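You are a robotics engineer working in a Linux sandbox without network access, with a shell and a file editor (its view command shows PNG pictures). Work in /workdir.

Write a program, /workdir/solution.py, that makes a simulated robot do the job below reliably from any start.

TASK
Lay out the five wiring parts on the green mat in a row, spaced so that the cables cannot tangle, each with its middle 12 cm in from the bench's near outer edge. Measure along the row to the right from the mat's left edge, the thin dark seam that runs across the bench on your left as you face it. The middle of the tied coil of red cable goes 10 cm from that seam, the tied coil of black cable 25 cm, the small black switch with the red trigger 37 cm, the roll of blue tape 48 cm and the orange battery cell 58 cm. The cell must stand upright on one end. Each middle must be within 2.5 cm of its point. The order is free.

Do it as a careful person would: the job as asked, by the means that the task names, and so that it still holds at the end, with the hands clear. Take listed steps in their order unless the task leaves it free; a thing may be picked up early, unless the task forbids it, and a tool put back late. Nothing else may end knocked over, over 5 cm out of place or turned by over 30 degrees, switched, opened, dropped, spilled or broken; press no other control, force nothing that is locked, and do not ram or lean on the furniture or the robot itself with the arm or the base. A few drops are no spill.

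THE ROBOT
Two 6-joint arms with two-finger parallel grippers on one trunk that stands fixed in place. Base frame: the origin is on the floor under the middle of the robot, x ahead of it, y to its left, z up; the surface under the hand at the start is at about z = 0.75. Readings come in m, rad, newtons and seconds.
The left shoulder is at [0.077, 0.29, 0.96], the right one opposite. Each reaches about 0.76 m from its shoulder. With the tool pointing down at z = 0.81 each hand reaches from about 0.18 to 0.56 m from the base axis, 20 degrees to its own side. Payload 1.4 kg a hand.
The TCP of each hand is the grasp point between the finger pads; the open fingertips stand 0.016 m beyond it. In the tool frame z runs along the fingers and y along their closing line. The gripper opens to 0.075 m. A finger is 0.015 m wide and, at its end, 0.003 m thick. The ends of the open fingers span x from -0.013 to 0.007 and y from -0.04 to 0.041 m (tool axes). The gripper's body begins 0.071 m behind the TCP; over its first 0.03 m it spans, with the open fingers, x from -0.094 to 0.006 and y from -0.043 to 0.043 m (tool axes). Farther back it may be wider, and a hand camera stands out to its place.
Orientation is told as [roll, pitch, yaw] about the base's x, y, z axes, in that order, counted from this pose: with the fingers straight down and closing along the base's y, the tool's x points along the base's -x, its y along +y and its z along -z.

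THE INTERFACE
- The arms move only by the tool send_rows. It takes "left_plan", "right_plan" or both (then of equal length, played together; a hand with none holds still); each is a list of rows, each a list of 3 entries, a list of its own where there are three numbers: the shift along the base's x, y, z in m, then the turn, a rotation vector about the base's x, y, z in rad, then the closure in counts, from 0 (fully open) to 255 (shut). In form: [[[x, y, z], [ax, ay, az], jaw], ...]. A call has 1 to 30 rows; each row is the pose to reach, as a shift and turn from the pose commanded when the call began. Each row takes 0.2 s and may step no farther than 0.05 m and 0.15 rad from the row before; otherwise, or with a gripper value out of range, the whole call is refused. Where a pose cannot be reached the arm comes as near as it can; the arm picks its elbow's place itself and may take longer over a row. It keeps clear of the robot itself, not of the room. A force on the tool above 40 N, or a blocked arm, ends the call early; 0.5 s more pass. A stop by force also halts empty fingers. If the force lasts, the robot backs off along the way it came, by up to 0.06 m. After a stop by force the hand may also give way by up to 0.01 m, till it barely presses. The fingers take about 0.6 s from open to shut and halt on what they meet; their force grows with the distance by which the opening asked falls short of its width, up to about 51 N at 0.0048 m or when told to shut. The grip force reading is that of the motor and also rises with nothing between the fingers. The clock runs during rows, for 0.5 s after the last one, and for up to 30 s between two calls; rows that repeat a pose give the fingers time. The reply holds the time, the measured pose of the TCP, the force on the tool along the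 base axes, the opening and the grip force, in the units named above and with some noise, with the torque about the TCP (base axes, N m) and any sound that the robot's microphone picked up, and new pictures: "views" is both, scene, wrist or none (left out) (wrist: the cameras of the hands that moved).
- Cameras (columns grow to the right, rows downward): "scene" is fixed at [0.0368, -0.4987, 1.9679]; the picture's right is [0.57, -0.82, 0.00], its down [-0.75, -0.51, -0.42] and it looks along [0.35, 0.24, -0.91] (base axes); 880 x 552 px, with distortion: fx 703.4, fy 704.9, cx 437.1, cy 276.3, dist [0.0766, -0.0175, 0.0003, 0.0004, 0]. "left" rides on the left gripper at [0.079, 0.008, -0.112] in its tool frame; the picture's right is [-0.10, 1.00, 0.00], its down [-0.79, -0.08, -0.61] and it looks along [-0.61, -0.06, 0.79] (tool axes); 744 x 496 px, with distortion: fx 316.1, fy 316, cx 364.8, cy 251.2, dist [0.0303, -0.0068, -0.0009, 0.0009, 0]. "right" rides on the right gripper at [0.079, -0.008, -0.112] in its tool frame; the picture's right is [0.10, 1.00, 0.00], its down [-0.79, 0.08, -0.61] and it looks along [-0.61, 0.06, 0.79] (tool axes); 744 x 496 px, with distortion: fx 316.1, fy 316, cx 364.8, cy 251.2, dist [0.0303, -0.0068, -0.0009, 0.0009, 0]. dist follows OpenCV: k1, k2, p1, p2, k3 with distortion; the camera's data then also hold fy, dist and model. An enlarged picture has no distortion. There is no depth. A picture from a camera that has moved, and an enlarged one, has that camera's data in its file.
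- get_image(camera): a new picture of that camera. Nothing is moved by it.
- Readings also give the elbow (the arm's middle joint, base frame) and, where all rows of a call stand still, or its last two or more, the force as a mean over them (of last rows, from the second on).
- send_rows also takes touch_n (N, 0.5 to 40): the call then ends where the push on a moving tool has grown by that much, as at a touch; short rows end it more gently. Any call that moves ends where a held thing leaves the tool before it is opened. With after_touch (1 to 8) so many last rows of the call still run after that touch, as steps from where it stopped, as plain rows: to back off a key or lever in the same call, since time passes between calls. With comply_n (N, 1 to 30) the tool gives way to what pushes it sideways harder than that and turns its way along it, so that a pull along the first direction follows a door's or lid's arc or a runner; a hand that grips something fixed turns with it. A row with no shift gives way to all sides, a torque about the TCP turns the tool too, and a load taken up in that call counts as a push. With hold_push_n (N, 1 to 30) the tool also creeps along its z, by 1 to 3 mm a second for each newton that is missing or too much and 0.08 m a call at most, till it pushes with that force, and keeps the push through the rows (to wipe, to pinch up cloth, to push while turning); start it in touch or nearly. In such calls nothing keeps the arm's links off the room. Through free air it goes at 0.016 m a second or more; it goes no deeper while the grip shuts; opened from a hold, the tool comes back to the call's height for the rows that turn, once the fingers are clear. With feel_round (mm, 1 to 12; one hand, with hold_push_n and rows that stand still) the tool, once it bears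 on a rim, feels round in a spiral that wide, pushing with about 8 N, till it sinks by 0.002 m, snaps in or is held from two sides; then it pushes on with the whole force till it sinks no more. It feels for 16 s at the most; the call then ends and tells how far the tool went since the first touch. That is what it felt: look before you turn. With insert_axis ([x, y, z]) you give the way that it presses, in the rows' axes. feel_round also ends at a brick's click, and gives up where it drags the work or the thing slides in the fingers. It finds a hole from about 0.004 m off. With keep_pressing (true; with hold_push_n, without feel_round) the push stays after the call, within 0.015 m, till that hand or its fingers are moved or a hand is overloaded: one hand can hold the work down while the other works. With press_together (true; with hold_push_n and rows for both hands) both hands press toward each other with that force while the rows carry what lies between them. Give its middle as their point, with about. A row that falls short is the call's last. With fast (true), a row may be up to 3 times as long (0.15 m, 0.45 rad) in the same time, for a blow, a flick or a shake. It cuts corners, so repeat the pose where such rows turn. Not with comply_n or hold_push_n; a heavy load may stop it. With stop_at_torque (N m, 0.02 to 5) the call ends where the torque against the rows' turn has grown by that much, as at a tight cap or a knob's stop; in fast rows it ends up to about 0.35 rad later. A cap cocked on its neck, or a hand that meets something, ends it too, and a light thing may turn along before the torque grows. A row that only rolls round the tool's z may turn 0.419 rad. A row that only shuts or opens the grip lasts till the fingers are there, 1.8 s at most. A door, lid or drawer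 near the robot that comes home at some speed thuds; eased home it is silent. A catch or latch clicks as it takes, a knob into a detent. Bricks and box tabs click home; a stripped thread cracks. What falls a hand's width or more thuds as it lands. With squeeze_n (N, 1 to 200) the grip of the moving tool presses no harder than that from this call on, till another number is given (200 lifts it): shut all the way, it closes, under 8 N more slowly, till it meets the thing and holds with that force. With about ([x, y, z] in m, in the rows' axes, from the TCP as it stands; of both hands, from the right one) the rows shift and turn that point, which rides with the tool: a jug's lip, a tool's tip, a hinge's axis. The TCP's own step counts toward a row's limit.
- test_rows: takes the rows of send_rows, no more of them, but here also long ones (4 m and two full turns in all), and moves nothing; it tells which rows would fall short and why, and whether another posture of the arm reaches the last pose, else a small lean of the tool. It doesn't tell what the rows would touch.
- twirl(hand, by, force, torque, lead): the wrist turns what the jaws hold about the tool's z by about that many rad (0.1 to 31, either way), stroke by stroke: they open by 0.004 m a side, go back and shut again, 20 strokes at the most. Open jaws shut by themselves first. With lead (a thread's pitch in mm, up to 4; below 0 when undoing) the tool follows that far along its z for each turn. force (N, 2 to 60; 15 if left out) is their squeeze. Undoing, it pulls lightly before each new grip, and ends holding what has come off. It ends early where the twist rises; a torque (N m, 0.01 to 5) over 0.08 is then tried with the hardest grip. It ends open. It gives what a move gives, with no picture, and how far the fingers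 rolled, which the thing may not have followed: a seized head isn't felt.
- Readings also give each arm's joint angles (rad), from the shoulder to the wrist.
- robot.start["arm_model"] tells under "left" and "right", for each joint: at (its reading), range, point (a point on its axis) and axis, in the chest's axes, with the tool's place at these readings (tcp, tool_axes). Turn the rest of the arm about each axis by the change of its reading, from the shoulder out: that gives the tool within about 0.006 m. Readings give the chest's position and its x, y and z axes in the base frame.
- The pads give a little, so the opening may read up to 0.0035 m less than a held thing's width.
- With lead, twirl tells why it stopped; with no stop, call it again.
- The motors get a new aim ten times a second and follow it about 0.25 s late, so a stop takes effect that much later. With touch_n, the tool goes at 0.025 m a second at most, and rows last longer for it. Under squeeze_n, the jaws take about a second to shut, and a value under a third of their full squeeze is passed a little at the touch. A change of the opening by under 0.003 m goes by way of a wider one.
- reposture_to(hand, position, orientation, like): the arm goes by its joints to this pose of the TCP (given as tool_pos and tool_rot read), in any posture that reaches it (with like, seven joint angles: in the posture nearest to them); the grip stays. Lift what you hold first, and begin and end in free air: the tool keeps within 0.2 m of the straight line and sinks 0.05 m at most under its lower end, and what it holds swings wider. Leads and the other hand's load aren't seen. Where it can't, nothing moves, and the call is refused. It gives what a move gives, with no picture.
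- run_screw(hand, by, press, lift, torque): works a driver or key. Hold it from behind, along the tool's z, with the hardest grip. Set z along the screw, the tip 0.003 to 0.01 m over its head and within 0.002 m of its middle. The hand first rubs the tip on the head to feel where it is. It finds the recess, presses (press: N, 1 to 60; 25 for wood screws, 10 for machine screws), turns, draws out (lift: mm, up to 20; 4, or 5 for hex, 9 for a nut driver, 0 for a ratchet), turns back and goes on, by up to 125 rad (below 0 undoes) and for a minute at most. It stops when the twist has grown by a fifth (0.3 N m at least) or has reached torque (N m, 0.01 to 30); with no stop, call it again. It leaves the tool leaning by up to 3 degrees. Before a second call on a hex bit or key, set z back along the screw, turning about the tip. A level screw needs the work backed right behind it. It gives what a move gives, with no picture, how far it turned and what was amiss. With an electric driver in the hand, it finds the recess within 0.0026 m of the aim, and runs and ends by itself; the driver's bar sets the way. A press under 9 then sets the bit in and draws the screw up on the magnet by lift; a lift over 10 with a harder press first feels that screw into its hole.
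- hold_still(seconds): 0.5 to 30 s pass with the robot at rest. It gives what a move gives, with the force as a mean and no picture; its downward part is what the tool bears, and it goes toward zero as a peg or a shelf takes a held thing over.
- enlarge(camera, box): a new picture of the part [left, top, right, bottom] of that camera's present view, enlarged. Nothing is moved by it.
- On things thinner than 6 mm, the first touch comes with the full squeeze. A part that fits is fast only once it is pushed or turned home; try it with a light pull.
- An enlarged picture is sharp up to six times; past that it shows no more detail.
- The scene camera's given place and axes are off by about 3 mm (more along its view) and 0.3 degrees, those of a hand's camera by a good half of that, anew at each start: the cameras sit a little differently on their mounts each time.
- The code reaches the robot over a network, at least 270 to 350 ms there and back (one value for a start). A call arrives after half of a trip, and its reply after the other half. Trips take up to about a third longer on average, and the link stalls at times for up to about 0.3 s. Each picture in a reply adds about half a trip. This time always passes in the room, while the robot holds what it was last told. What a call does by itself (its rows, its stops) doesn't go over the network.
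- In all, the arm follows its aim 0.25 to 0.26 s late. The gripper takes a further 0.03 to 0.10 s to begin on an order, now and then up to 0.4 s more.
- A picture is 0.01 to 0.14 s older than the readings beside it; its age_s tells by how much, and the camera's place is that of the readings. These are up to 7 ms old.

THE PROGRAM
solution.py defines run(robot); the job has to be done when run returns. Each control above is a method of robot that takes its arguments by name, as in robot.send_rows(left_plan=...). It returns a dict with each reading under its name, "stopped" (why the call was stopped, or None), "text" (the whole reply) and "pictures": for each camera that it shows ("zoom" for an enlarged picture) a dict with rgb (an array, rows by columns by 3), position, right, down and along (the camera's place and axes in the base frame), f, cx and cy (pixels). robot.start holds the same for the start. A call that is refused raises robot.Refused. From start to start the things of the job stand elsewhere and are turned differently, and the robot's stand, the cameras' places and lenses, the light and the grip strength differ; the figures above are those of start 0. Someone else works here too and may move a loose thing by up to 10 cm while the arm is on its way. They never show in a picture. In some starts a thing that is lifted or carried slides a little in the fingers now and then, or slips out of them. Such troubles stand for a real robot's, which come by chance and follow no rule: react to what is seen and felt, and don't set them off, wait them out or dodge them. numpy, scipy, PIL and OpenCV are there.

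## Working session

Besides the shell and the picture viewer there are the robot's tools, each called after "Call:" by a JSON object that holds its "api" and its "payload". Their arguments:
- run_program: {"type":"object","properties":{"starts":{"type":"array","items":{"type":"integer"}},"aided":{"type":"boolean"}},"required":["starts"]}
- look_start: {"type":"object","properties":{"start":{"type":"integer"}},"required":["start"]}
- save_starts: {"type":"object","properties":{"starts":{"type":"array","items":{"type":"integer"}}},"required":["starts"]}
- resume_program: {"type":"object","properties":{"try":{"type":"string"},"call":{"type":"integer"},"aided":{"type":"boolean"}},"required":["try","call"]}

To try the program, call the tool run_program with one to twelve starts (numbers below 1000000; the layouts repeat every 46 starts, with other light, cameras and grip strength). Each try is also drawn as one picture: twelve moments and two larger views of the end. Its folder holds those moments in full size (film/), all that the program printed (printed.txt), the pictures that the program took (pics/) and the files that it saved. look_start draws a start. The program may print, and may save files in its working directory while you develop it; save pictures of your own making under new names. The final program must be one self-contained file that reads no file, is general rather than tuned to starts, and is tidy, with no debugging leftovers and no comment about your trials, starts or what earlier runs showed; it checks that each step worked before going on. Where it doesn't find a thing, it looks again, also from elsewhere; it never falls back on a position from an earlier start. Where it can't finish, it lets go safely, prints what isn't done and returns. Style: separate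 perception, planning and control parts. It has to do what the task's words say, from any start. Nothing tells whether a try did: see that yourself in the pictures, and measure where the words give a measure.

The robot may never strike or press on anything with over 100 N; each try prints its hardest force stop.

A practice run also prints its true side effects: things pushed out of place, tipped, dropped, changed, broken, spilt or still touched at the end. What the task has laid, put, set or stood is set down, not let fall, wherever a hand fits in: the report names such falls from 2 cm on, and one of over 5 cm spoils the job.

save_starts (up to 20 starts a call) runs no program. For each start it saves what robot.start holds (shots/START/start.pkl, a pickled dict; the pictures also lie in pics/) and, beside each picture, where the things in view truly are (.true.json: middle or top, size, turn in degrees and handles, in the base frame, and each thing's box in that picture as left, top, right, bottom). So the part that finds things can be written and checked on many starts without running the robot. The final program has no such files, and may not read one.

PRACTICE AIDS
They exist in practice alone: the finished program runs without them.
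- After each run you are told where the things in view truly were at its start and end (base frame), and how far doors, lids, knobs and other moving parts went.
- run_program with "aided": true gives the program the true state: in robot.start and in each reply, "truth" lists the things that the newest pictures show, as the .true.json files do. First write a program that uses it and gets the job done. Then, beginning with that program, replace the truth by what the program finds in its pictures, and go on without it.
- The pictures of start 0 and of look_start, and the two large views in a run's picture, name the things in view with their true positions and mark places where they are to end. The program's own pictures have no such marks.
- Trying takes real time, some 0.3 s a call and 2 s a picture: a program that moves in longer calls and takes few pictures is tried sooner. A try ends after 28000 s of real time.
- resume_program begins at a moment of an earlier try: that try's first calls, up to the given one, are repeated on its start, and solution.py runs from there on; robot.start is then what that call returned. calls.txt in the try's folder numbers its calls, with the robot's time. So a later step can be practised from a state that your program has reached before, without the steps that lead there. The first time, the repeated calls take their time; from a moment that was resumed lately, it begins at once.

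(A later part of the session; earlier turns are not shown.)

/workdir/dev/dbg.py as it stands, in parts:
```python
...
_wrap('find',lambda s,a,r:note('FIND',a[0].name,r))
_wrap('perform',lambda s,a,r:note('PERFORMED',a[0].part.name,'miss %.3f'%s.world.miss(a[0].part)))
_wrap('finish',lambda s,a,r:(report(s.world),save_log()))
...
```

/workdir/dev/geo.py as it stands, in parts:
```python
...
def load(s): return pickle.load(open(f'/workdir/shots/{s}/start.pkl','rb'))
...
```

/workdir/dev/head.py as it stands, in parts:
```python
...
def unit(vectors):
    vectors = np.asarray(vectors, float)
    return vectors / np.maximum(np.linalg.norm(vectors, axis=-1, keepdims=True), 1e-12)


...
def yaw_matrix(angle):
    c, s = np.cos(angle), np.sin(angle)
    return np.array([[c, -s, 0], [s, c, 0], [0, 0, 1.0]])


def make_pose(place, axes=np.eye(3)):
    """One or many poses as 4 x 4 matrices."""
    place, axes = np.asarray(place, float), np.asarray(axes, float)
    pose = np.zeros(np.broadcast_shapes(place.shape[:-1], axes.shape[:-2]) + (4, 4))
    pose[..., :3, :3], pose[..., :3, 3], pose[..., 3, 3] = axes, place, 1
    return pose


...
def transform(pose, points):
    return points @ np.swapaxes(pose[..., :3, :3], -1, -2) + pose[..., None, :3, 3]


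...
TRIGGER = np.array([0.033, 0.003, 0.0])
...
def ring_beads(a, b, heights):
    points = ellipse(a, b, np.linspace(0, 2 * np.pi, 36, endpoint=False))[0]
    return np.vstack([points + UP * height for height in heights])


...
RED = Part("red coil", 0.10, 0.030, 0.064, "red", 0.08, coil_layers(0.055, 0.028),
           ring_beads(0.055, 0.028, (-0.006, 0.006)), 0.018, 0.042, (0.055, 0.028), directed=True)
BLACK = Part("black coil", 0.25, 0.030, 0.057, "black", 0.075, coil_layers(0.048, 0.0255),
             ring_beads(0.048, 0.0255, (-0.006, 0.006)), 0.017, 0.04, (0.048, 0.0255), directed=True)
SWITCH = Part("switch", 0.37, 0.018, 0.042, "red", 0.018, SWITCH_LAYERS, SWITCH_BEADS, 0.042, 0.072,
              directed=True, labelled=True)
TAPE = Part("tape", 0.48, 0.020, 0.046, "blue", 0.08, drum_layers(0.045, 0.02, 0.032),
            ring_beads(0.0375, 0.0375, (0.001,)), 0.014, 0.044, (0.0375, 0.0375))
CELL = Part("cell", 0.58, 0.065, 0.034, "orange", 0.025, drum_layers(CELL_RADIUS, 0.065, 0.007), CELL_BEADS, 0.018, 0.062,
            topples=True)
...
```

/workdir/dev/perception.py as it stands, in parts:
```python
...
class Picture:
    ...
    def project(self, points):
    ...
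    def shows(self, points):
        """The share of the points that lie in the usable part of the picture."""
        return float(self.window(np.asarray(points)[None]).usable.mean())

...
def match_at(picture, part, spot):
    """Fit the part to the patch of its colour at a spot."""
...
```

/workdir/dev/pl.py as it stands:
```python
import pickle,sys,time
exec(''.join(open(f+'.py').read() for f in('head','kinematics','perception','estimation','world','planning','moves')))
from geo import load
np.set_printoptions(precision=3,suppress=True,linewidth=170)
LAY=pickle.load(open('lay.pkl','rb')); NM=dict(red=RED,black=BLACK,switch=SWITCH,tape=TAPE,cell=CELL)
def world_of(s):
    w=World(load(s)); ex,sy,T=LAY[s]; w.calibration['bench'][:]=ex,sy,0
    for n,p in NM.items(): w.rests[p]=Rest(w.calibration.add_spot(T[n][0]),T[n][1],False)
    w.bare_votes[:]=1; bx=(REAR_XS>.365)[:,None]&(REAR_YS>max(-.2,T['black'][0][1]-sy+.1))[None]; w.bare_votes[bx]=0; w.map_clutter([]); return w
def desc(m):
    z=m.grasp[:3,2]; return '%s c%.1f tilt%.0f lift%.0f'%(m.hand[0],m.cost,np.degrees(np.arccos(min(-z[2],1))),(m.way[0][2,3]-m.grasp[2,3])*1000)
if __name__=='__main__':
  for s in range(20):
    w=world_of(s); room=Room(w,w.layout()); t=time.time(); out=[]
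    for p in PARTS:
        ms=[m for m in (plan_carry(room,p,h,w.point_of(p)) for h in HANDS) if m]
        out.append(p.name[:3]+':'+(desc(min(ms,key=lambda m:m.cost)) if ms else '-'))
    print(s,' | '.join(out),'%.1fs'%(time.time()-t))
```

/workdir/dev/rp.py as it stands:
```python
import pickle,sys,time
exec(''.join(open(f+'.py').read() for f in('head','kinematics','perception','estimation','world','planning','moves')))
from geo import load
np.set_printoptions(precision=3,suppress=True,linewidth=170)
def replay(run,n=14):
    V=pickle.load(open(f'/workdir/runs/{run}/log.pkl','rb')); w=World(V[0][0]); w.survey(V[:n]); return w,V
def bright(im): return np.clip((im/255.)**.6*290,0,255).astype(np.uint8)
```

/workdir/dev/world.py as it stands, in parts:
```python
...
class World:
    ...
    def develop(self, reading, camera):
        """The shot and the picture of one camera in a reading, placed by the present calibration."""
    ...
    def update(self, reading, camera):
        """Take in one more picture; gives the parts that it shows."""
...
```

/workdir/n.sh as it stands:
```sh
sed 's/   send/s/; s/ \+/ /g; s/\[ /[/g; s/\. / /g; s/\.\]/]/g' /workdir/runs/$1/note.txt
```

Call:
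{"api": "run_program", "payload": {"starts": [12,14,15,18,50,53,62,63], "aided": true}}

```text
start 12: the program ran to its end; ended at 284 s after 149 calls; force stops 0; side effects: none; picture: runs/022_start12/film.png
truly, at the start (base frame, m): trigger switch middle [0.461, -0.293, 0.759], turned -133.0 degrees; yellow line second back mat top [0.55, -0.266, 0.75], turned 90.0 degrees; lithium cell middle [0.407, -0.172, 0.782], turned 64.0 degrees; tied cable hank middle [0.565, 0.089, 0.765], turned 90.0 degrees; tied cable hank middle [0.689, 0.015, 0.765], turned 90.0 degrees; masking tape middle [0.643, -0.174, 0.76], turned 69.0 degrees; switch trigger middle [0.441, -0.319, 0.759], slid to -0.0 (shut 0.0, open 0.007); controller board middle [0.69, 0.137, 0.795], turned 95.0 degrees; controller board middle [0.69, 0.138, 0.777], turned 92.0 degrees; controller board middle [0.69, 0.137, 0.759], turned 88.0 degrees; controller board middle [0.69, 0.222, 0.777], turned 87.0 degrees; controller board middle [0.69, 0.224, 0.759], turned 93.0 degrees; green harness wire middle [0.561, 0.415, 0.752]
truly, at the end (base frame, m): trigger switch middle [0.424, -0.053, 0.759], turned -165.0 degrees; yellow line second back mat top [0.55, -0.266, 0.75], turned 90.0 degrees; lithium cell middle [0.426, -0.258, 0.782], turned 64.0 degrees; tied cable hank middle [0.424, 0.213, 0.765], turned 85.0 degrees; tied cable hank middle [0.427, 0.061, 0.765], turned 81.0 degrees; masking tape middle [0.417, -0.163, 0.76], turned 62.0 degrees; green harness wire middle [0.435, 0.505, 0.752]; green harness wire middle [0.561, 0.415, 0.752]
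truly, parts that move: switch trigger slides from 0 (shut) to 7 (open) mm: -0 at the start, -0 to -0 on the way, -0 at the end
All five parts are at their points.

start 14: the program ran to its end; ended at 247 s after 118 calls; force stops 0; side effects: none; picture: runs/022_start14/film.png
truly, at the start (base frame, m): trigger switch middle [0.354, -0.354, 0.759], turned -78.0 degrees; yellow line second back mat top [0.5, -0.266, 0.75], turned 90.0 degrees; lithium cell middle [0.297, 0.022, 0.782], turned 86.0 degrees; tied cable hank middle [0.55, 0.203, 0.765], turned 90.0 degrees; tied cable hank middle [0.531, 0.041, 0.765], turned 90.0 degrees; masking tape middle [0.553, -0.156, 0.76], turned -168.0 degrees; switch trigger middle [0.364, -0.386, 0.759], slid to -0.0 (shut 0.0, open 0.007); controller board middle [0.64, 0.206, 0.795], turned 95.0 degrees; controller board middle [0.64, 0.206, 0.777], turned 92.0 degrees; controller board middle [0.64, 0.206, 0.759], turned 88.0 degrees; green harness wire middle [0.511, 0.415, 0.752]; controller board middle [0.64, 0.29, 0.777], turned 87.0 degrees; controller board middle [0.64, 0.293, 0.759], turned 93.0 degrees; controller board middle [0.7, 0.207, 0.794], turned 88.0 degrees; controller board middle [0.7, 0.209, 0.776], turned 91.0 degrees; green harness wire middle [0.385, 0.504, 0.752]
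truly, at the end (base frame, m): trigger switch middle [0.375, -0.061, 0.759], turned -61.0 degrees; yellow line second back mat top [0.5, -0.266, 0.75], turned 90.0 degrees; lithium cell middle [0.376, -0.263, 0.782], turned 86.0 degrees; tied cable hank middle [0.371, 0.208, 0.765], turned 87.0 degrees; tied cable hank middle [0.368, 0.06, 0.765], turned 129.0 degrees; masking tape middle [0.371, -0.164, 0.76], turned -167.0 degrees; green harness wire middle [0.385, 0.504, 0.752]; green harness wire middle [0.511, 0.415, 0.752]; green harness wire middle [0.526, 0.569, 0.752]
truly, parts that move: switch trigger slides from 0 (shut) to 7 (open) mm: -0 at the start, -0 to -0 on the way, -0 at the end
All five parts are at their points.

start 15: the program ran to its end; ended at 281 s after 140 calls; force stops 0; side effects: none; picture: runs/022_start15/film.png
truly, at the start (base frame, m): trigger switch middle [0.298, -0.276, 0.759], turned 101.0 degrees; yellow line second back mat top [0.5, -0.316, 0.75], turned 90.0 degrees; lithium cell middle [0.431, -0.134, 0.782], turned -143.0 degrees; tied cable hank middle [0.497, 0.172, 0.765], turned 90.0 degrees; tied cable hank middle [0.707, 0.034, 0.765], turned 90.0 degrees; masking tape middle [0.634, -0.155, 0.76], turned 7.0 degrees; switch trigger middle [0.289, -0.244, 0.759], slid to -0.0 (shut 0.0, open 0.007)
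truly, at the end (base frame, m): trigger switch middle [0.371, -0.106, 0.759], turned 149.0 degrees; yellow line second back mat top [0.5, -0.316, 0.75], turned 90.0 degrees; lithium cell middle [0.375, -0.318, 0.782], turned -143.0 degrees; tied cable hank middle [0.373, 0.158, 0.765], turned 88.0 degrees; tied cable hank middle [0.375, 0.007, 0.765], turned 48.0 degrees; masking tape middle [0.369, -0.217, 0.76], turned -3.0 degrees; green harness wire middle [0.385, 0.454, 0.752]; green harness wire middle [0.526, 0.519, 0.752]; green harness wire middle [0.511, 0.365, 0.752]
truly, parts that move: switch trigger slides from 0 (shut) to 7 (open) mm: -0 at the start, -0 to -0 on the way, -0 at the end
All five parts are at their points.

start 18: the program ran to its end; ended at 231 s after 116 calls; force stops 0; side effects: none; picture: runs/022_start18/film.png
truly, at the start (base frame, m): trigger switch middle [0.321, -0.348, 0.759], turned -144.0 degrees; yellow line second back mat top [0.5, -0.316, 0.75], turned 90.0 degrees; lithium cell middle [0.385, 0.097, 0.782], turned -97.0 degrees; tied cable hank middle [0.601, 0.22, 0.765], turned 90.0 degrees; tied cable hank middle [0.624, 0.025, 0.765], turned 90.0 degrees; masking tape middle [0.604, -0.231, 0.76], turned 70.0 degrees; switch trigger middle [0.296, -0.37, 0.759], slid to -0.0 (shut 0.0, open 0.007)
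truly, at the end (base frame, m): trigger switch middle [0.37, -0.107, 0.759], turned -165.0 degrees; yellow line second back mat top [0.5, -0.316, 0.75], turned 90.0 degrees; lithium cell middle [0.37, -0.314, 0.782], turned -98.0 degrees; tied cable hank middle [0.374, 0.162, 0.765], turned 106.0 degrees; tied cable hank middle [0.375, 0.015, 0.765], turned 62.0 degrees; masking tape middle [0.374, -0.216, 0.76], turned 68.0 degrees; green harness wire middle [0.385, 0.454, 0.752]; green harness wire middle [0.511, 0.365, 0.752]
truly, parts that move: switch trigger slides from 0 (shut) to 7 (open) mm: -0 at the start, -0 to -0 on the way, -0 at the end
All five parts are at their points.

start 50: the program ran to its end; ended at 248 s after 124 calls; force stops 0; side effects: none; picture: runs/022_start50/film.png
truly, at the start (base frame, m): trigger switch middle [0.272, -0.341, 0.76], turned 101.0 degrees; yellow line second back mat top [0.5, -0.316, 0.75], turned 90.0 degrees; lithium cell middle [0.272, 0.112, 0.783], turned -107.0 degrees; tied cable hank middle [0.526, 0.208, 0.765], turned 90.0 degrees; tied cable hank middle [0.689, 0.111, 0.765], turned 90.0 degrees; masking tape middle [0.641, -0.158, 0.76], turned -77.0 degrees; switch trigger middle [0.263, -0.309, 0.76], slid to -0.0 (shut 0.0, open 0.007)
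truly, at the end (base frame, m): trigger switch middle [0.372, -0.098, 0.759], turned 118.0 degrees; yellow line second back mat top [0.5, -0.316, 0.75], turned 90.0 degrees; lithium cell middle [0.373, -0.305, 0.782], turned -107.0 degrees; tied cable hank middle [0.369, 0.164, 0.765], turned 90.0 degrees; tied cable hank middle [0.377, 0.015, 0.765], turned 62.0 degrees; masking tape middle [0.369, -0.209, 0.76], turned -87.0 degrees; green harness wire middle [0.511, 0.365, 0.752]
truly, parts that move: switch trigger slides from 0 (shut) to 7 (open) mm: -0 at the start, -0 to -0 on the way, -0 at the end
All five parts are at their points.

start 53: the program ran to its end; ended at 370 s after 167 calls; force stops 0; side effects: none; picture: runs/022_start53/film.png
truly, at the start (base frame, m): trigger switch middle [0.368, -0.141, 0.759], turned 13.0 degrees; yellow line second back mat top [0.55, -0.266, 0.75], turned 90.0 degrees; lithium cell middle [0.364, -0.081, 0.782], turned -91.0 degrees; tied cable hank middle [0.511, 0.279, 0.765], turned 90.0 degrees; tied cable hank middle [0.746, 0.045, 0.765], turned 90.0 degrees; masking tape middle [0.587, -0.007, 0.76], turned 29.0 degrees; switch trigger middle [0.399, -0.131, 0.759], slid to -0.0 (shut 0.0, open 0.007)
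truly, at the end (base frame, m): trigger switch middle [0.424, -0.051, 0.759], turned 13.0 degrees; yellow line second back mat top [0.55, -0.266, 0.75], turned 90.0 degrees; lithium cell middle [0.423, -0.264, 0.782], turned -91.0 degrees; tied cable hank middle [0.426, 0.21, 0.765], turned 88.0 degrees; tied cable hank middle [0.788, 0.038, 0.765], turned 88.0 degrees; masking tape middle [0.422, -0.165, 0.76], turned 4.0 degrees; green harness wire middle [0.435, 0.504, 0.752]; green harness wire middle [0.561, 0.415, 0.752]
truly, parts that move: switch trigger slides from 0 (shut) to 7 (open) mm: -0 at the start, -0 to -0 on the way, -0 at the end
Not done: black coil.

start 62: the program ran to its end; ended at 328 s after 163 calls; force stops 0; side effects: none; picture: runs/022_start62/film.png
truly, at the start (base frame, m): trigger switch middle [0.528, -0.042, 0.759], turned 172.0 degrees; yellow line second back mat top [0.6, -0.216, 0.75], turned 90.0 degrees; lithium cell middle [0.585, 0.098, 0.782], turned 95.0 degrees; tied cable hank middle [0.589, 0.348, 0.765], turned 90.0 degrees; tied cable hank middle [0.758, 0.126, 0.765], turned 90.0 degrees; masking tape middle [0.702, -0.115, 0.76], turned -125.0 degrees; switch trigger middle [0.495, -0.04, 0.759], slid to -0.0 (shut 0.0, open 0.007)
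truly, at the end (base frame, m): trigger switch middle [0.472, 0.003, 0.759], turned -180.0 degrees; yellow line second back mat top [0.6, -0.216, 0.75], turned 90.0 degrees; lithium cell middle [0.473, -0.21, 0.782], turned 95.0 degrees; tied cable hank middle [0.471, 0.263, 0.765], turned 91.0 degrees; tied cable hank middle [0.476, 0.112, 0.765], turned 62.0 degrees; masking tape middle [0.476, -0.109, 0.76], turned -121.0 degrees; green harness wire middle [0.485, 0.555, 0.752]
truly, parts that move: switch trigger slides from 0 (shut) to 7 (open) mm: -0 at the start, -0 to -0 on the way, -0 at the end
All five parts are at their points.

start 63: the program ran to its end; ended at 294 s after 150 calls; force stops 0; side effects: none; picture: runs/022_start63/film.png
truly, at the start (base frame, m): trigger switch middle [0.418, -0.426, 0.759], turned 163.0 degrees; yellow line second back mat top [0.6, -0.266, 0.75], turned 90.0 degrees; lithium cell middle [0.401, 0.039, 0.782], turned 163.0 degrees; tied cable hank middle [0.544, 0.168, 0.765], turned 90.0 degrees; tied cable hank middle [0.553, -0.081, 0.765], turned 90.0 degrees; masking tape middle [0.757, -0.215, 0.76], turned -72.0 degrees; switch trigger middle [0.386, -0.419, 0.759], slid to -0.0 (shut 0.0, open 0.007)
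truly, at the end (base frame, m): trigger switch middle [0.474, -0.055, 0.759], turned 179.0 degrees; yellow line second back mat top [0.6, -0.266, 0.75], turned 90.0 degrees; lithium cell middle [0.476, -0.265, 0.782], turned 163.0 degrees; tied cable hank middle [0.476, 0.207, 0.765], turned 86.0 degrees; tied cable hank middle [0.469, 0.062, 0.765], turned 50.0 degrees; masking tape middle [0.479, -0.167, 0.76], turned -67.0 degrees; green harness wire middle [0.485, 0.504, 0.752]
truly, parts that move: switch trigger slides from 0 (shut) to 7 (open) mm: -0 at the start, -0 to -0 on the way, -0 at the end
All five parts are at their points.
```

```bash
cd /workdir; sh n.sh 022_start53 | awk '/CHOSE black/{f=1} f' | cut -c1-170 | head -70; for s in 12 14 15 18 50 62 63; do echo == $s; sh n.sh 022_start$s | grep -E 'PERFORMED|FIND|DESCEND False|CARRY False|APPROACHED None|^views' | tr '\n' ';' | sed 's/PERFORMED/P/g'; echo; done
```

```text
CHOSE black coil left LEAN cost 3.7 tilt 39 lean -38 lift 25 grasp [0.687 0.062 0.773] to [0.42 0.062] 0.3s
s l 22 d [117 83 18] err [-1 -2.2 12 ] deg 0.7 at [0.666 0.059 0.858] F [-10.4, 3.4, -0.2] w 0.0752 0.1 
 look left bla[736 45]e[-10 0] #22
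APPROACHED black coil left LEAN cost 4.0 tilt 44 lean -44 lift 25 grasp [0.7 0.059 0.773] to [0.42 0.062]
s l 6 d [37 -1 -38] err [2.1 3.7 0.7] deg 0.8 at [0.704 0.062 0.819] F [-6.1, 2.2, 1.0] w 0.06 0.0 
s l 1 d [-2 -4 -0] err [1.6 -1.1 0.7] deg 0.2 at [0.704 0.057 0.82 ] F [4.1, -0.1, 0.3] w 0.06 0.1 
s l 6 d [-1 1 -35] err [0.4 -0.5 3.9] deg 0.5 at [0.702 0.058 0.788] F [2.2, -0.6, 1.2] w 0.06 0.0 touch_n 
s l 1 d [-0 0 -3] err [0.5 -0.9 0.1] deg 0.3 at [0.703 0.058 0.786] F [-1.1, 0.4, 1.6] w 0.06 0.1 touch_n 
s l 3 d [15 -1 -0] err [-2.1 -0.4 -1.8] deg 0.3 at [0.716 0.055 0.784] F [-16.6, 5.5, 2.8] w 0.06 0.0 
s l 3 d [-8 3 -0] err [1.2 0.5 -10.5] deg 0.5 at [0.709 0.058 0.774] F [-4.0, 0.9, -0.2] w 0.032 0.3 
s l 7 d [0 0 0] err [1.2 -1.1 -0.7] deg 0.5 at [0.71 0.058 0.772] F [-0.4, 1.1, 1.4] w 0.032 0.0 hold_push_n insert_axis 
DESCEND True [10.1 -0.5 -0.6]
s l 2 d [0 0 0] err [3.9 -1.8 4.3] deg 1.6 at [0.714 0.055 0.777] F [-2.0, 0.5, 2.0] w 0.0 39.1 squeeze_n 
CARRY False
s l 2 d [0 0 0] err [-3.6 1.2 -6.7] deg 1.3 at [0.71 0.057 0.77 ] F [-4.8, 0.6, 2.0] w 0.04 0.0 
s l 4 d [-0 0 33] err [-4.5 1.6 -25.7] deg 1.8 at [0.706 0.058 0.778] F [4.4, -1.9, -2.8] w 0.04 0.1 
s l 3 d [4 -1 25] err [-0.8 0.3 3.2] deg 0.0 at [0.709 0.057 0.806] F [14.0, -4.7, -3.0] w 0.04 0.2 
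s l 3 d [-24 -0 23] err [0.8 4.5 -1.2] deg 0.5 at [0.685 0.061 0.828] F [14.1, -4.8, -3.2] w 0.0752 0.0 
 look left bla[749 40]e[-17 -1] #23
PERFORMED black coil miss 0.330
CHOSE tape right cost 2.5 tilt 40 lean 0 lift 25 grasp [0.651 -0.098 0.77 ] to [0.42 -0.168] 0.3s
s l 21 d [-488 443 165] err [3.5 -3.5 8.7] deg 0.9 at [0.204 0.497 1.009] F [2.7, 2.9, 1.1] w 0.0752 0.0 
s r 19 d [423 396 -171] err [-1.7 1.6 5.5] deg 0.5 at [0.625 -0.096 0.836] F [-12.5, -5.6, 0.1] w 0.0724 0.0 
 look right bla[749 30]e[-17 -11] tap[656 -69]e[-6 -7] #24
APPROACHED tape right cost 2.3 tilt 40 lean 0 lift 25 grasp [0.65 -0.107 0.77 ] to [0.42 -0.168]
s r 5 d [25 -10 -33] err [1.4 0.6 3.5] deg 0.3 at [0.651 -0.106 0.807] F [7.8, 3.5, 0.8] w 0.0444 0.1 
s r 6 d [-1 -1 -37] err [0.8 -0.1 2.5] deg 0.1 at [0.651 -0.106 0.772] F [-0.9, 0.8, 1.7] w 0.0444 0.1 touch_n 
DESCEND True [0.9 0.5 1.9]
s r 2 d [0 0 0] err [0 0 -3.2] deg 0.2 at [0.651 -0.107 0.769] F [-8.7, -2.5, 2.8] w 0.0152 29.7 squeeze_n 
s r 4 d [-0 0 25] err [-5.4 -1.6 -20.9] deg 1.7 at [0.645 -0.108 0.773] F [6.8, 2.9, -2.2] w 0.0148 29.7 
s r 3 d [6 1 20] err [-3 -1.7 -3.6] deg 1.0 at [0.648 -0.109 0.79 ] F [4.9, 1.9, -3.3] w 0.0148 29.2 
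s r 11 d [-252 -90 -1] err [6.5 1.8 16.1] deg 1.0 at [0.403 -0.196 0.809] F [6.5, 2.6, -4.1] w 0.0148 29.2 
s r 3 d [-6 -2 -16] err [0.9 -0 4.6] deg 0.6 at [0.397 -0.198 0.798] F [-0.5, 0.1, 1.8] w 0.0148 29.9 
s r 5 d [0 0 -30] err [-0.1 -0.8 3.4] deg 0.3 at [0.397 -0.198 0.772] F [-1.7, -0.2, 6.1] w 0.0152 29.6 touch_n 
s r 7 d [0 0 0] err [0.6 -0.7 0 ] deg 0.1 at [0.398 -0.199 0.773] F [-2.0, -0.3, 7.1] w 0.0152 30.2 hold_push_n insert_axis 
CARRY True
s r 2 d [0 0 0] err [-0.1 0.5 0.3] deg 0.1 at [0.398 -0.198 0.773] F [0.3, -0.4, 0.5] w 0.044 0.1 
s r 5 d [-0 -0 60] err [-3.5 -1.9 -13.6] deg 0.7 at [0.394 -0.2 0.819] F [0.6, -0.3, -3.3] w 0.044 0.2 
s r 1 d [4 2 14] err [-0.3 0.6 -0.4] deg 0.2 at [0.398 -0.198 0.833] F [-1.8, -2.1, -2.2] w 0.044 0.1 
s r 1 d [-0 -0 -0] err [0.7 -0 1 ] deg 0.3 at [0.399 -0.198 0.833] F [-0.2, -0.1, -2.3] w 0.0752 0.0 
 look right bla[752 46]e[-14 5] tap[422 -168]e[0 -3] cel[423 -267]e[0 -3] #25
PERFORMED tape miss 0.002
CHOSE black coil left LEAN cost 4.3 tilt 47 lean -46 lift 25 grasp [0.715 0.047 0.774] to [0.42 0.062] 0.1s
s r 12 d [-197 -296 170] err [3.8 1 4.2] deg 0.3 at [0.203 -0.499 1.004] F [1.0, 1.3, -2.8] w 0.0752 0.2 
s l 22 d [515 -453 -164] err [-0.7 -3.7 9.7] deg 0.8 at [0.716 0.044 0.846] F [-14.8, 5.4, 0.9] w 0.0752 0.0 
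 look left bla[755 45]e[-11 4] #26
APPROACHED black coil left LEAN cost 4.7 tilt 48 lean -48 lift 25 grasp [0.718 0.048 0.773] to [0.42 0.063]
s l 4 d [3 2 -27] err [-0.5 5.1 -2.9] deg 0.9 at [0.718 0.053 0.816] F [-15.5, 6.4, 3.0] w 0.06 0.1 
s l 1 d [1 -5 0] err [1.1 -0.5 3.6] deg 0.8 at [0.72 0.048 0.819] F [-3.7, 2.1, 1.6] w 0.06 0.1 
s l 6 d [-1 0 -34] err [-1.3 0.6 -4.4] deg 0.4 at [0.717 0.049 0.782] F [3.7, -1.3, -1.3] w 0.06 0.0 touch_n STOP 6 (left hand): F changed by as much as was asked; the co
s l 4 d [17 -2 4] err [0.5 -2.4 9.2] deg 0.3 at [0.735 0.044 0.794] F [-7.9, 2.9, 1.5] w 0.06 0.1 
s l 3 d [-9 3 -0] err [-2.7 2 -15.7] deg 1.3 at [0.723 0.05 0.779] F [2.2, -1.6, -1.1] w 0.0356 0.1 
s l 1 d [3 -2 0] err [-0.1 -0.6 2.8] deg 0.3 at [0.725 0.047 0.781] F [4.6, -1.4, -1.3] w 0.0336 0.0 touch_n 
s l 1 d [1 1 -5] err [1.2 -0.9 6.9] deg 0.6 at [0.727 0.047 0.784] F [1.3, -1.1, 0.0] w 0.0336 0.0 touch_n 
s l 1 d [0 0 5] err [-0.1 -0.1 -3.9] deg 0.1 at [0.727 0.047 0.784] F [-4.6, 2.1, -0.3] w 0.0336 0.1 
s l 7 d [0 0 0] err [1 -0.4 -10.7] deg 0.2 at [0.728 0.047 0.774] F [-9.5, 2.2, 2.7] w 0.0336 0.1 hold_push_n insert_axis 
DESCEND True [10.2 -1.2 0.4]
s l 2 d [0 0 0] err [5.1 -2.3 8.4] deg 2.0 at [0.733 0.045 0.782] F [-8.5, 2.5, 2.1] w 0.0008 0.5 squeeze_n 
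CARRY False
s l 2 d [0 0 0] err [0.1 -1.1 1.4] deg 0.3 at [0.733 0.043 0.783] F [0.2, -0.3, 1.2] w 0.0396 0.1 
s l 5 d [-1 0 60] err [-7.3 4.6 -31.7] deg 2.9 at [0.725 0.048 0.812] F [-4.1, 1.0, -1.7] w 0.0396 0.1 
s l 4 d [7 -4 31] err [0.9 1.5 0.2] deg 0.4 at [0.734 0.045 0.842] F [-1.5, 0.8, -0.9] w 0.0396 0.2 
s l 1 d [-1 -2 1] err [0.8 0.7 0.6] deg 0.4 at [0.734 0.044 0.843] F [4.7, -1.6, -1.6] w 0.0748 0.0 
 look left bla[762 41]e[-14 1] #27
PERFORMED black coil miss 0.343
CHOSE black coil left LEAN cost 5.0 tilt 49 lean -48 lift 25 grasp [0.724 0.052 0.774] to [0.42 0.063] 0.1s
s l 7 d [-9 8 -7] err [3 -1.9 20.2] deg 1.8 at [0.728 0.049 0.857] F [-15.1, 4.4, 1.4] w 0.0748 0.1 
 look left bla[763 41]e[-13 1] #28
APPROACHED black coil left LEAN cost 5.2 tilt 49 lean -48 lift 25 grasp [0.725 0.054 0.774] to [0.42 0.063]
s l 5 d [-1 4 -37] err [-0.9 -1.8 3.5] deg 0.1 at [0.725 0.053 0.823] F [-0.9, 0.3, 1.9] w 0.0596 0.1 
== 12
views 14;CARRY False;FIND switch True;P switch miss 0.179;P red coil miss 0.008;P cell miss 0.008;P switch miss 0.005;P tape miss 0.002;DESCEND False [3.8 0.2 34.9];P black coil miss 0.271;P black coil miss 0.006;
== 14
views 14;P switch miss 0.007;P red coil miss 0.004;P cell miss 0.007;P black coil miss 0.004;P tape miss 0.005;
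== 15
views 14;P red coil miss 0.007;P switch miss 0.004;P cell miss 0.006;P tape miss 0.001;P black coil miss 0.016;P black coil miss 0.010;
== 18
views 14;P switch miss 0.004;P tape miss 0.005;P cell miss 0.002;P red coil miss 0.007;P black coil miss 0.006;
== 50
views 14;P switch miss 0.005;P red coil miss 0.005;P cell miss 0.005;P tape miss 0.002;P black coil miss 0.006;
== 62
views 14;P switch miss 0.011;P red coil miss 0.003;P cell miss 0.007;P tape miss 0.014;P tape miss 0.010;P black coil miss 0.013;P black coil miss 0.005;
== 63
views 14;P red coil miss 0.008;P cell miss 0.006;DESCEND False [-2.4 0.7 24 ];P black coil miss 0.190;P black coil miss 0.002;P switch miss 0.007;P tape miss 0.016;P tape miss 0.008;
```

```bash
cd /workdir; sh n.sh 022_start53 | grep -v '^s' | head -42 | cut -c1-150; cd dev; cat > t31.py <<'E'
exec(open('rp.py').read())
run=sys.argv[1]
w,V=replay(run)
def truth(r):
    o={}
    for t in r.get('truth') or []:
        n={'trigger switch':SWITCH,'lithium cell':CELL,'masking tape':TAPE}.get(t['name'])
        if t['name']=='tied cable hank': n=RED if t['size'][0]>0.12 else BLACK
        if n: o[n]=(np.array(t['centre']),t['yaw'])
    return o
ims=[]
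for i,v in enumerate(V):
    if i>=14: w.update(*v)
    T=truth(v[0])
    if BLACK not in T: continue
    sh,p=w.develop(*v)
    f=match_at(p,BLACK,T[BLACK][0][:2])
    ray=T[BLACK][0]-p.position
    print(i,v[1],'cam',p.position,'elev %.0f'%np.degrees(np.arcsin(-unit(ray)[2])),'err',((f.centre-T[BLACK][0])*1000).round(1)[:2],'q %.2f vis %.2f sc %.2f'%(f.quality,f.visible,f.scale),'yaw',round(np.degrees(f.yaw)),T[BLACK][1])
    if i in map(int,sys.argv[2:]):
        im=bright(p.rgb).copy(); im=cv2.resize(im,None,fx=3,fy=3,interpolation=cv2.INTER_CUBIC)
        for c,yaw,col in ((f.centre,f.yaw,(255,255,0)),(T[BLACK][0],np.radians(T[BLACK][1]),(0,255,255))):
            for u in p.project(transform(make_pose(c,yaw_matrix(yaw)),ring_beads(.048,.0255,(0.0125,)))): cv2.circle(im,tuple((u*3+1).astype(int)),2,col,-1)
        u=(p.project(f.centre)*3).astype(int); im=np.pad(im,((300,300),(300,300),(0,0))); ims.append(im[u[1]+50:u[1]+550,u[0]+50:u[0]+550])
if ims: cv2.imwrite('s1.png',np.hstack(ims)[...,::-1])
E
python3 t31.py 022_start53 22 24 26
```

```text
EST bench [0.299 0.314 0.002] [0.3 0.315] True
 red coil [0.511 0.28 0.765] 91 False | true [0.511 0.279 0.765] 90.0 0
 black coil [0.74 0.046 0.765] 94 False | true [0.746 0.045 0.765] 90.0 0
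 switch [0.369 -0.144 0.759] 15 False | true [0.368 -0.141 0.759] 13.0 0
 tape [0.587 -0.007 0.76 ] 0 False | true [0.587 -0.007 0.76 ] 29.0 0
 cell [0.364 -0.082 0.782] 0 False | true [0.364 -0.081 0.782] -91.0 0
views 14
CHOSE red coil left cost 1.0 tilt 10 lean -0 lift 25 grasp [0.483 0.282 0.772] to [0.419 0.214] 2.7s
 look left red[511 279]e[0 0] #14
APPROACHED red coil left cost 1.0 tilt 10 lean 0 lift 25 grasp [0.483 0.282 0.772] to [0.419 0.214]
DESCEND True [0.7 -0.6 -0.5]
CARRY True
 look left red[427 208]e[1 -2] cel[364 -82]e[0 -1] #15
PERFORMED red coil miss 0.009
CHOSE cell right cost 0.8 tilt 0 lean 0 lift 15 grasp [0.364 -0.084 0.802] to [0.42 -0.267] 3.2s
 look right swi[369 -144]e[1 -3] tap[587 -8]e[0 -1] cel[364 -83]e[0 -2] #16
APPROACHED cell right cost 0.9 tilt 0 lean 0 lift 15 grasp [0.364 -0.085 0.802] to [0.42 -0.267]
DESCEND True [-0.4 -0.7 -2.7]
CARRY True
 look right bla[741 46]e[-5 1] swi[369 -144]e[1 -3] cel[424 -267]e[1 -3] #17
PERFORMED cell miss 0.004
CHOSE switch right cost 0.4 tilt 0 lean 0 lift 25 grasp [0.367 -0.144 0.77 ] to [0.42 -0.056] 1.1s
 look right red[426 209]e[0 -1] swi[369 -144]e[1 -3] cel[423 -266]e[0 -2] #18
APPROACHED switch right cost 0.4 tilt 0 lean 0 lift 25 grasp [0.367 -0.144 0.77 ] to [0.42 -0.056]
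DESCEND True [1.7 0.5 -0.2]
CARRY True
 look right red[426 210]e[0 0] swi[427 -52]e[3 -1] tap[587 -8]e[0 -1] #19
PERFORMED switch miss 0.008
CHOSE tape left cost 1.9 tilt 30 lean 0 lift 25 grasp [0.552 -0.022 0.771] to [0.42 -0.166] 0.7s
 look left bla[735 36]e[-11 -9] swi[426 -53]e[2 -2] tap[586 -8]e[-1 -1] cel[423 -267]e[0 -3] #20
APPROACHED tape left cost 1.8 tilt 30 lean 0 lift 25 grasp [0.551 -0.022 0.771] to [0.42 -0.167]
DESCEND True [-0.4 -0.3 0.7]
CARRY False
 look left bla[733 35]e[-13 -10] swi[425 -54]e[1 -3] tap[658 -61]e[-4 1] cel[422 -267]e[-1 -3] #21
PERFORMED tape miss 0.261
CHOSE black coil left LEAN cost 3.7 tilt 39 lean -38 lift 25 grasp [0.687 0.062 0.773] to [0.42 0.062] 0.3s
 look left bla[736 45]e[-10 0] #22
APPROACHED black coil left LEAN cost 4.0 tilt 44 lean -44 lift 25 grasp [0.7 0.059 0.773] to [0.42 0.062]
DESCEND True [10.1 -0.5 -0.6]
CARRY False
 look left bla[749 40]e[-17 -1] #23
PERFORMED black coil miss 0.330
0 left cam [0.227 0.148 1.137] elev 35 err [-9.4  2.9] q 0.81 vis 0.95 sc 1.02 yaw 95 90.0
1 right cam [ 0.23  -0.128  1.085] elev 30 err [-3.5 -0.4] q 0.76 vis 0.62 sc 1.02 yaw 74 90.0
2 left cam [0.315 0.449 1.075] elev 28 err [ 0. -0.] q 0.00 vis 0.00 sc 1.00 yaw 0 90.0
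3 left cam [0.333 0.513 1.038] elev 24 err [ 15.  -14.5] q 0.69 vis 0.15 sc 1.09 yaw -11 90.0
4 left cam [0.363 0.096 1.06 ] elev 37 err [-4.4  0.2] q 0.82 vis 1.00 sc 1.01 yaw 96 90.0
5 left cam [0.352 0.194 0.97 ] elev 26 err [-3.7 -1.3] q 0.65 vis 1.00 sc 1.04 yaw 124 90.0
6 left cam [0.287 0.126 1.067] elev 33 err [-7.2 -7.2] q 0.82 vis 0.74 sc 1.05 yaw 95 90.0
7 left cam [0.387 0.203 1.065] elev 37 err [-4.1  3.2] q 0.80 vis 1.00 sc 1.02 yaw 93 90.0
8 right cam [ 0.278 -0.297  1.09 ] elev 29 err [ 0. -0.] q 0.00 vis 0.00 sc 1.00 yaw 0 90.0
9 right cam [ 0.36  -0.097  1.066] elev 36 err [-5.6  0.3] q 0.84 vis 0.98 sc 1.04 yaw 93 90.0
10 right cam [ 0.356 -0.194  0.963] elev 23 err [5.3 0.7] q 0.67 vis 1.00 sc 1.13 yaw 47 90.0
11 right cam [ 0.281 -0.122  1.068] elev 32 err [2.5 0.5] q 0.79 vis 0.09 sc 1.00 yaw 68 90.0
12 right cam [ 0.374 -0.242  1.057] elev 32 err [-5.4 -2.5] q 0.87 vis 0.53 sc 1.06 yaw 99 90.0
13 scene cam [ 0.345 -1.217  1.513] elev 29 err [-3.7  0.7] q 0.71 vis 1.00 sc 0.96 yaw 91 90.0
14 left cam [0.486 0.382 0.935] elev 22 err [-9.1  2.6] q 0.77 vis 0.54 sc 0.98 yaw 90 90.0
15 left cam [0.403 0.312 0.929] elev 21 err [ 4.4 -5.7] q 0.74 vis 0.47 sc 1.09 yaw 152 90.0
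16 right cam [ 0.371 -0.166  0.983] elev 27 err [0. 0.] q 0.00 vis 0.00 sc 1.00 yaw 0 90.0
17 right cam [ 0.428 -0.349  0.973] elev 22 err [ 0.5 -1. ] q 0.85 vis 0.79 sc 1.02 yaw 81 90.0
18 right cam [ 0.294 -0.174  0.954] elev 21 err [ 0. -0.] q 0.00 vis 0.00 sc 1.00 yaw 0 90.0
19 right cam [ 0.348 -0.082  0.942] elev 23 err [0. 0.] q 0.00 vis 0.00 sc 1.00 yaw 22 90.0
20 left cam [0.494 0.091 0.895] elev 27 err [-8.7  9.2] q 0.74 vis 0.60 sc 1.09 yaw 89 90.0
21 left cam [0.493 0.091 0.89 ] elev 26 err [0. 0.] q 0.70 vis 0.66 sc 0.97 yaw 45 90.0
22 left cam [0.579 0.002 0.954] elev 48 err [-9.7 -0. ] q 0.71 vis 1.00 sc 0.98 yaw 93 90.0
23 left cam [ 0.591 -0.008  0.907] elev 38 err [-16.2  -2.4] q 0.72 vis 1.00 sc 0.94 yaw 85 89.0
24 right cam [ 0.492 -0.102  0.872] elev 19 err [-13.4  -7.7] q 0.82 vis 0.99 sc 0.96 yaw 71 89.0
25 right cam [ 0.279 -0.137  0.867] elev 11 err [-6.5  2.9] q 0.87 vis 0.81 sc 1.09 yaw 79 89.0
26 left cam [ 0.62  -0.019  0.93 ] elev 46 err [-7.8  0.2] q 0.69 vis 0.96 sc 0.95 yaw 85 89.0
27 left cam [ 0.634 -0.028  0.914] elev 43 err [-11.4  -1.4] q 0.68 vis 0.88 sc 1.00 yaw 96 91.0
28 left cam [ 0.627 -0.012  0.937] elev 47 err [-10.1  -0.5] q 0.68 vis 0.87 sc 0.99 yaw 97 91.0
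29 left cam [ 0.613 -0.002  0.92 ] elev 41 err [-13.   -5.2] q 0.69 vis 1.00 sc 0.96 yaw 86 88.0
30 left cam [0.713 0.177 0.944] elev 49 err [-6.2  2.7] q 0.61 vis 1.00 sc 0.95 yaw 91 88.0
31 left cam [0.323 0.243 1.038] elev 28 err [-9.4  3.9] q 0.67 vis 0.93 sc 1.03 yaw 112 88.0
32 right cam [ 0.31  -0.282  1.062] elev 27 err [ 0. -0.] q 0.00 vis 0.00 sc 1.00 yaw 0 88.0
33 scene cam [ 0.345 -1.217  1.512] elev 29 err [-3.9 -2.4] q 0.68 vis 1.00 sc 1.02 yaw 87 88.0
```

View /workdir/dev/s1.png

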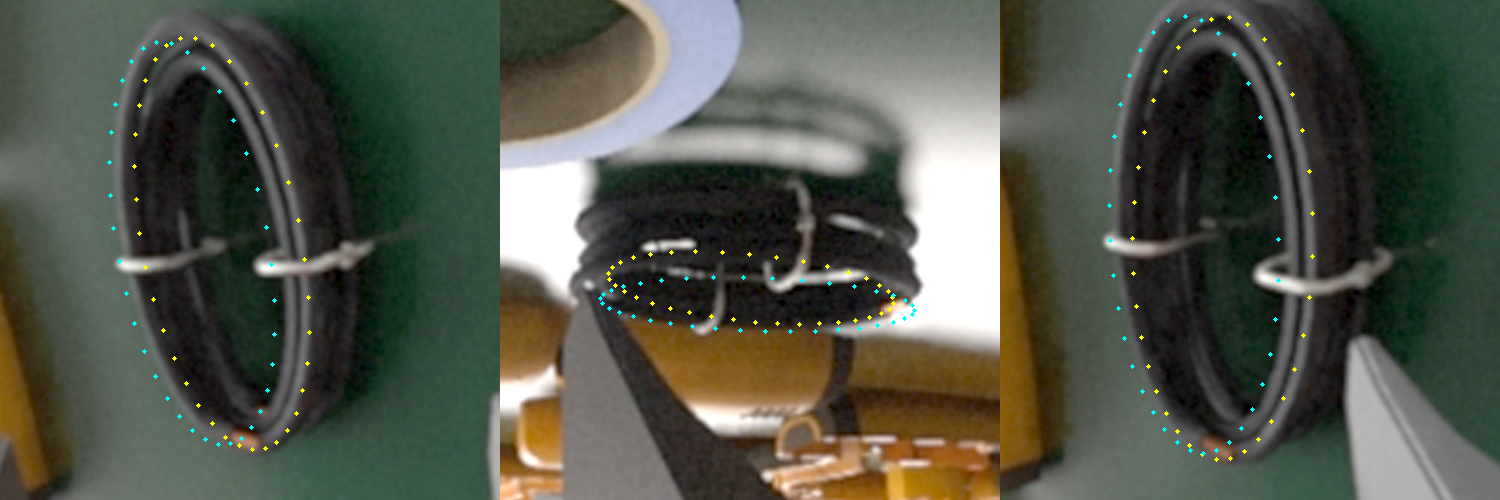

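```bash
cd /workdir/dev; cat > t32.py <<'E'
exec(open('rp.py').read())
import glob,os
def truth(r):
    o={}
    for t in r.get('truth') or []:
        n={'trigger switch':SWITCH,'lithium cell':CELL,'masking tape':TAPE}.get(t['name'])
        if t['name']=='tied cable hank': n=RED if t['size'][0]>0.12 else BLACK
        if n and abs(t.get('tilt',0))<5: o[n]=(np.array(t['centre']),t['yaw'])
    return o
runs=sorted(os.path.basename(os.path.dirname(f)) for f in glob.glob('../runs/02[12]*/log.pkl'))
k=int(sys.argv[1]); out=[]
for run in runs[k::2]:
    w,V=replay(run)
    for i,v in enumerate(V):
        if i>=14: w.update(*v)
        T=truth(v[0]); sh,p=w.develop(*v)
        for part in T:
            if p.shows(transform(make_pose(T[part][0],yaw_matrix(np.radians(T[part][1]))),part.beads))<0.6: continue
            f=match_at(p,part,T[part][0][:2]+((yaw_matrix(np.radians(T[part][1]))@TRIGGER)[:2] if part.labelled else 0))
            if f.good: out.append((run,i,v[1],part.name,p.position,make_pose(p.position,p.axes),T[part][0],T[part][1],f.centre,f.yaw,f.quality,f.visible,f.scale))
pickle.dump(out,open(f'bias{k}.pkl','wb'))
E
(python3 t32.py 0 & python3 t32.py 1; wait); cat > t33.py <<'E'
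import pickle,numpy as np
D=pickle.load(open('bias0.pkl','rb'))+pickle.load(open('bias1.pkl','rb'))
for name in ('red coil','black coil','switch','tape','cell'):
  for far in (0,1):
    for lo,hi in ((15,30),(30,45),(45,60),(60,90)):
        R=[]
        for run,i,cam,n,pos,_,t,ty,c,y,q,vis,sc in D:
            ray=t-pos; el=np.degrees(np.arctan2(-ray[2],np.hypot(*ray[:2]))); h=ray[:2]/np.hypot(*ray[:2])
            if n==name and cam!='scene' and lo<=el<hi and (t[0]>0.62)==far:
                e=(c-t)[:2]*1000; R.append((e@h,e@h*np.tan(np.radians(el)),e[1]*h[0]-e[0]*h[1],sc))
        R=np.array(R)
        if len(R)>4: print(f'{name:10s} far {far} el {lo}-{hi} n {len(R):3d} along {np.median(R[:,0]):5.1f} sd {R[:,0].std():4.1f} dz {np.median(R[:,1]):5.1f} lat sd {R[:,2].std():4.1f} scale {np.median(R[:,3]):.2f}')
E
python3 t33.py
```

```text
red coil   far 0 el 15-30 n  37 along   1.5 sd  5.2 dz   0.7 lat sd  2.5 scale 1.05
red coil   far 0 el 30-45 n  70 along   0.9 sd  3.8 dz   0.6 lat sd  2.9 scale 1.03
red coil   far 0 el 45-60 n 101 along  -1.9 sd  3.2 dz  -2.4 lat sd  2.7 scale 1.01
red coil   far 0 el 60-90 n  26 along  -0.8 sd  2.7 dz  -2.1 lat sd  2.6 scale 0.99
black coil far 0 el 15-30 n  10 along  -3.5 sd  3.1 dz  -1.8 lat sd  3.6 scale 0.98
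black coil far 0 el 30-45 n  50 along  -1.0 sd  4.0 dz  -0.8 lat sd  3.2 scale 0.97
black coil far 0 el 45-60 n  54 along  -2.1 sd  3.2 dz  -2.5 lat sd  3.2 scale 0.98
black coil far 1 el 15-30 n  52 along  -3.8 sd  3.8 dz  -1.6 lat sd  3.2 scale 0.99
black coil far 1 el 30-45 n  66 along  -4.8 sd  3.7 dz  -3.5 lat sd  3.1 scale 1.00
black coil far 1 el 45-60 n  24 along  -2.8 sd  3.1 dz  -4.0 lat sd  2.8 scale 0.98
switch     far 0 el 15-30 n  42 along   7.6 sd  5.9 dz   3.7 lat sd  2.5 scale 1.02
switch     far 0 el 30-45 n  67 along   2.2 sd  3.8 dz   1.7 lat sd  2.7 scale 1.00
switch     far 0 el 45-60 n  50 along   2.7 sd  3.3 dz   3.4 lat sd  2.7 scale 1.00
switch     far 0 el 60-90 n  64 along   0.3 sd  2.6 dz   0.6 lat sd  3.0 scale 1.00
tape       far 0 el 15-30 n  23 along   7.5 sd  6.1 dz   3.5 lat sd  2.0 scale 1.03
tape       far 0 el 30-45 n  60 along  -1.1 sd  3.1 dz  -1.0 lat sd  2.1 scale 1.00
tape       far 0 el 45-60 n  48 along   0.0 sd  3.1 dz   0.0 lat sd  2.8 scale 1.01
tape       far 0 el 60-90 n  20 along   0.8 sd  2.8 dz   1.6 lat sd  3.1 scale 1.01
tape       far 1 el 15-30 n  19 along  -2.1 sd  4.3 dz  -1.0 lat sd  2.6 scale 0.97
tape       far 1 el 30-45 n  55 along  -1.3 sd  3.0 dz  -0.9 lat sd  2.1 scale 0.98
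tape       far 1 el 45-60 n   9 along  -1.3 sd  2.4 dz  -1.4 lat sd  1.1 scale 1.00
cell       far 0 el 15-30 n  28 along   0.3 sd  4.9 dz   0.2 lat sd  2.0 scale 1.01
cell       far 0 el 30-45 n  39 along   1.7 sd  2.8 dz   1.4 lat sd  2.6 scale 0.99
cell       far 0 el 45-60 n  48 along   0.8 sd  2.9 dz   0.9 lat sd  2.9 scale 0.97
cell       far 0 el 60-90 n  80 along  -0.3 sd  2.7 dz  -0.7 lat sd  2.6 scale 0.98
```

```bash
cd /workdir/dev; cat pl4.py; grep -n "NUDGE" *.py | grep -v "^t[0-9]" | cut -c1-170; grep -n "def coil_layers" -A8 head.py
```

```text
from pl import *
def simulate(w,log=None):
    sb=dict.fromkeys(PARTS,0); out=[]
    for k in range(14):
        waiting=[p for p in PARTS if w.miss(p)>.011]
        if not waiting: return out
        m=choose_move(Room(w,w.layout()),waiting,sb)
        if m is None: return out+['STUCK']
        room=Room(w,w.layout()); side=1 if m.hand=='left' else -1; park=make_pose([0.2, side * 0.5, 1.0], tool_axes(side * 0.8, 0.0, 0.0)); g=room.travel(m.hand,park,room.hover(m.hand,m.grasp))[0]
        w.expect(m.part,m.outcome); w.map_clutter([]); sb[m.part]+=1
        out.append('%s%s:%s%.1f'%(m.part.name[:2],'~%d'%abs(np.degrees(np.arcsin(m.grasp[2,1])))*m.leaning+'>'*(w.miss(m.part)>.011),m.hand[0],m.cost)+('' if g>.02 else '(g%d)'%(g*1000)))
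    return out+['LOOP']
if __name__=='__main__':
  for s in range(20):
    t=time.time(); print(s,*simulate(world_of(s)),'%.0fs'%(time.time()-t),flush=True)
job.py:154:        at_wall = widened(move.grasp, part, LEANING_OPENING, -NUDGE)
job.py:158:        astride = widened(move.grasp, part, driver.openings[hand], -NUDGE)
moves.py:137:    costs = costs + straining(room.reach(hand, widened(grasps, part, 0.03, -NUDGE) if leaning else grasps))
planning.py:13:LEANING_OPENING, STANDOFF, NUDGE = 0.06, 0.011, 0.005
182:def coil_layers(a, b):
183-    points, normals = ellipse(a, b, np.linspace(0, 2 * np.pi, 21))
184-    section = np.array([(out * side, up * end) for out, up in ((0.0062, 0.008), (0.002, 0.0125))
185-                        for side in (-1, 1) for end in (-1, 1)])
186-    rings = points[:, None] + normals[:, None] * section[:, :1] + UP * section[:, 1:]
187-    return [Layer(COLOURED, np.concatenate([rings[:-1], rings[1:]], 1))]
188-
189-
190-def drum_layers(radius, height, bare_radius):
```

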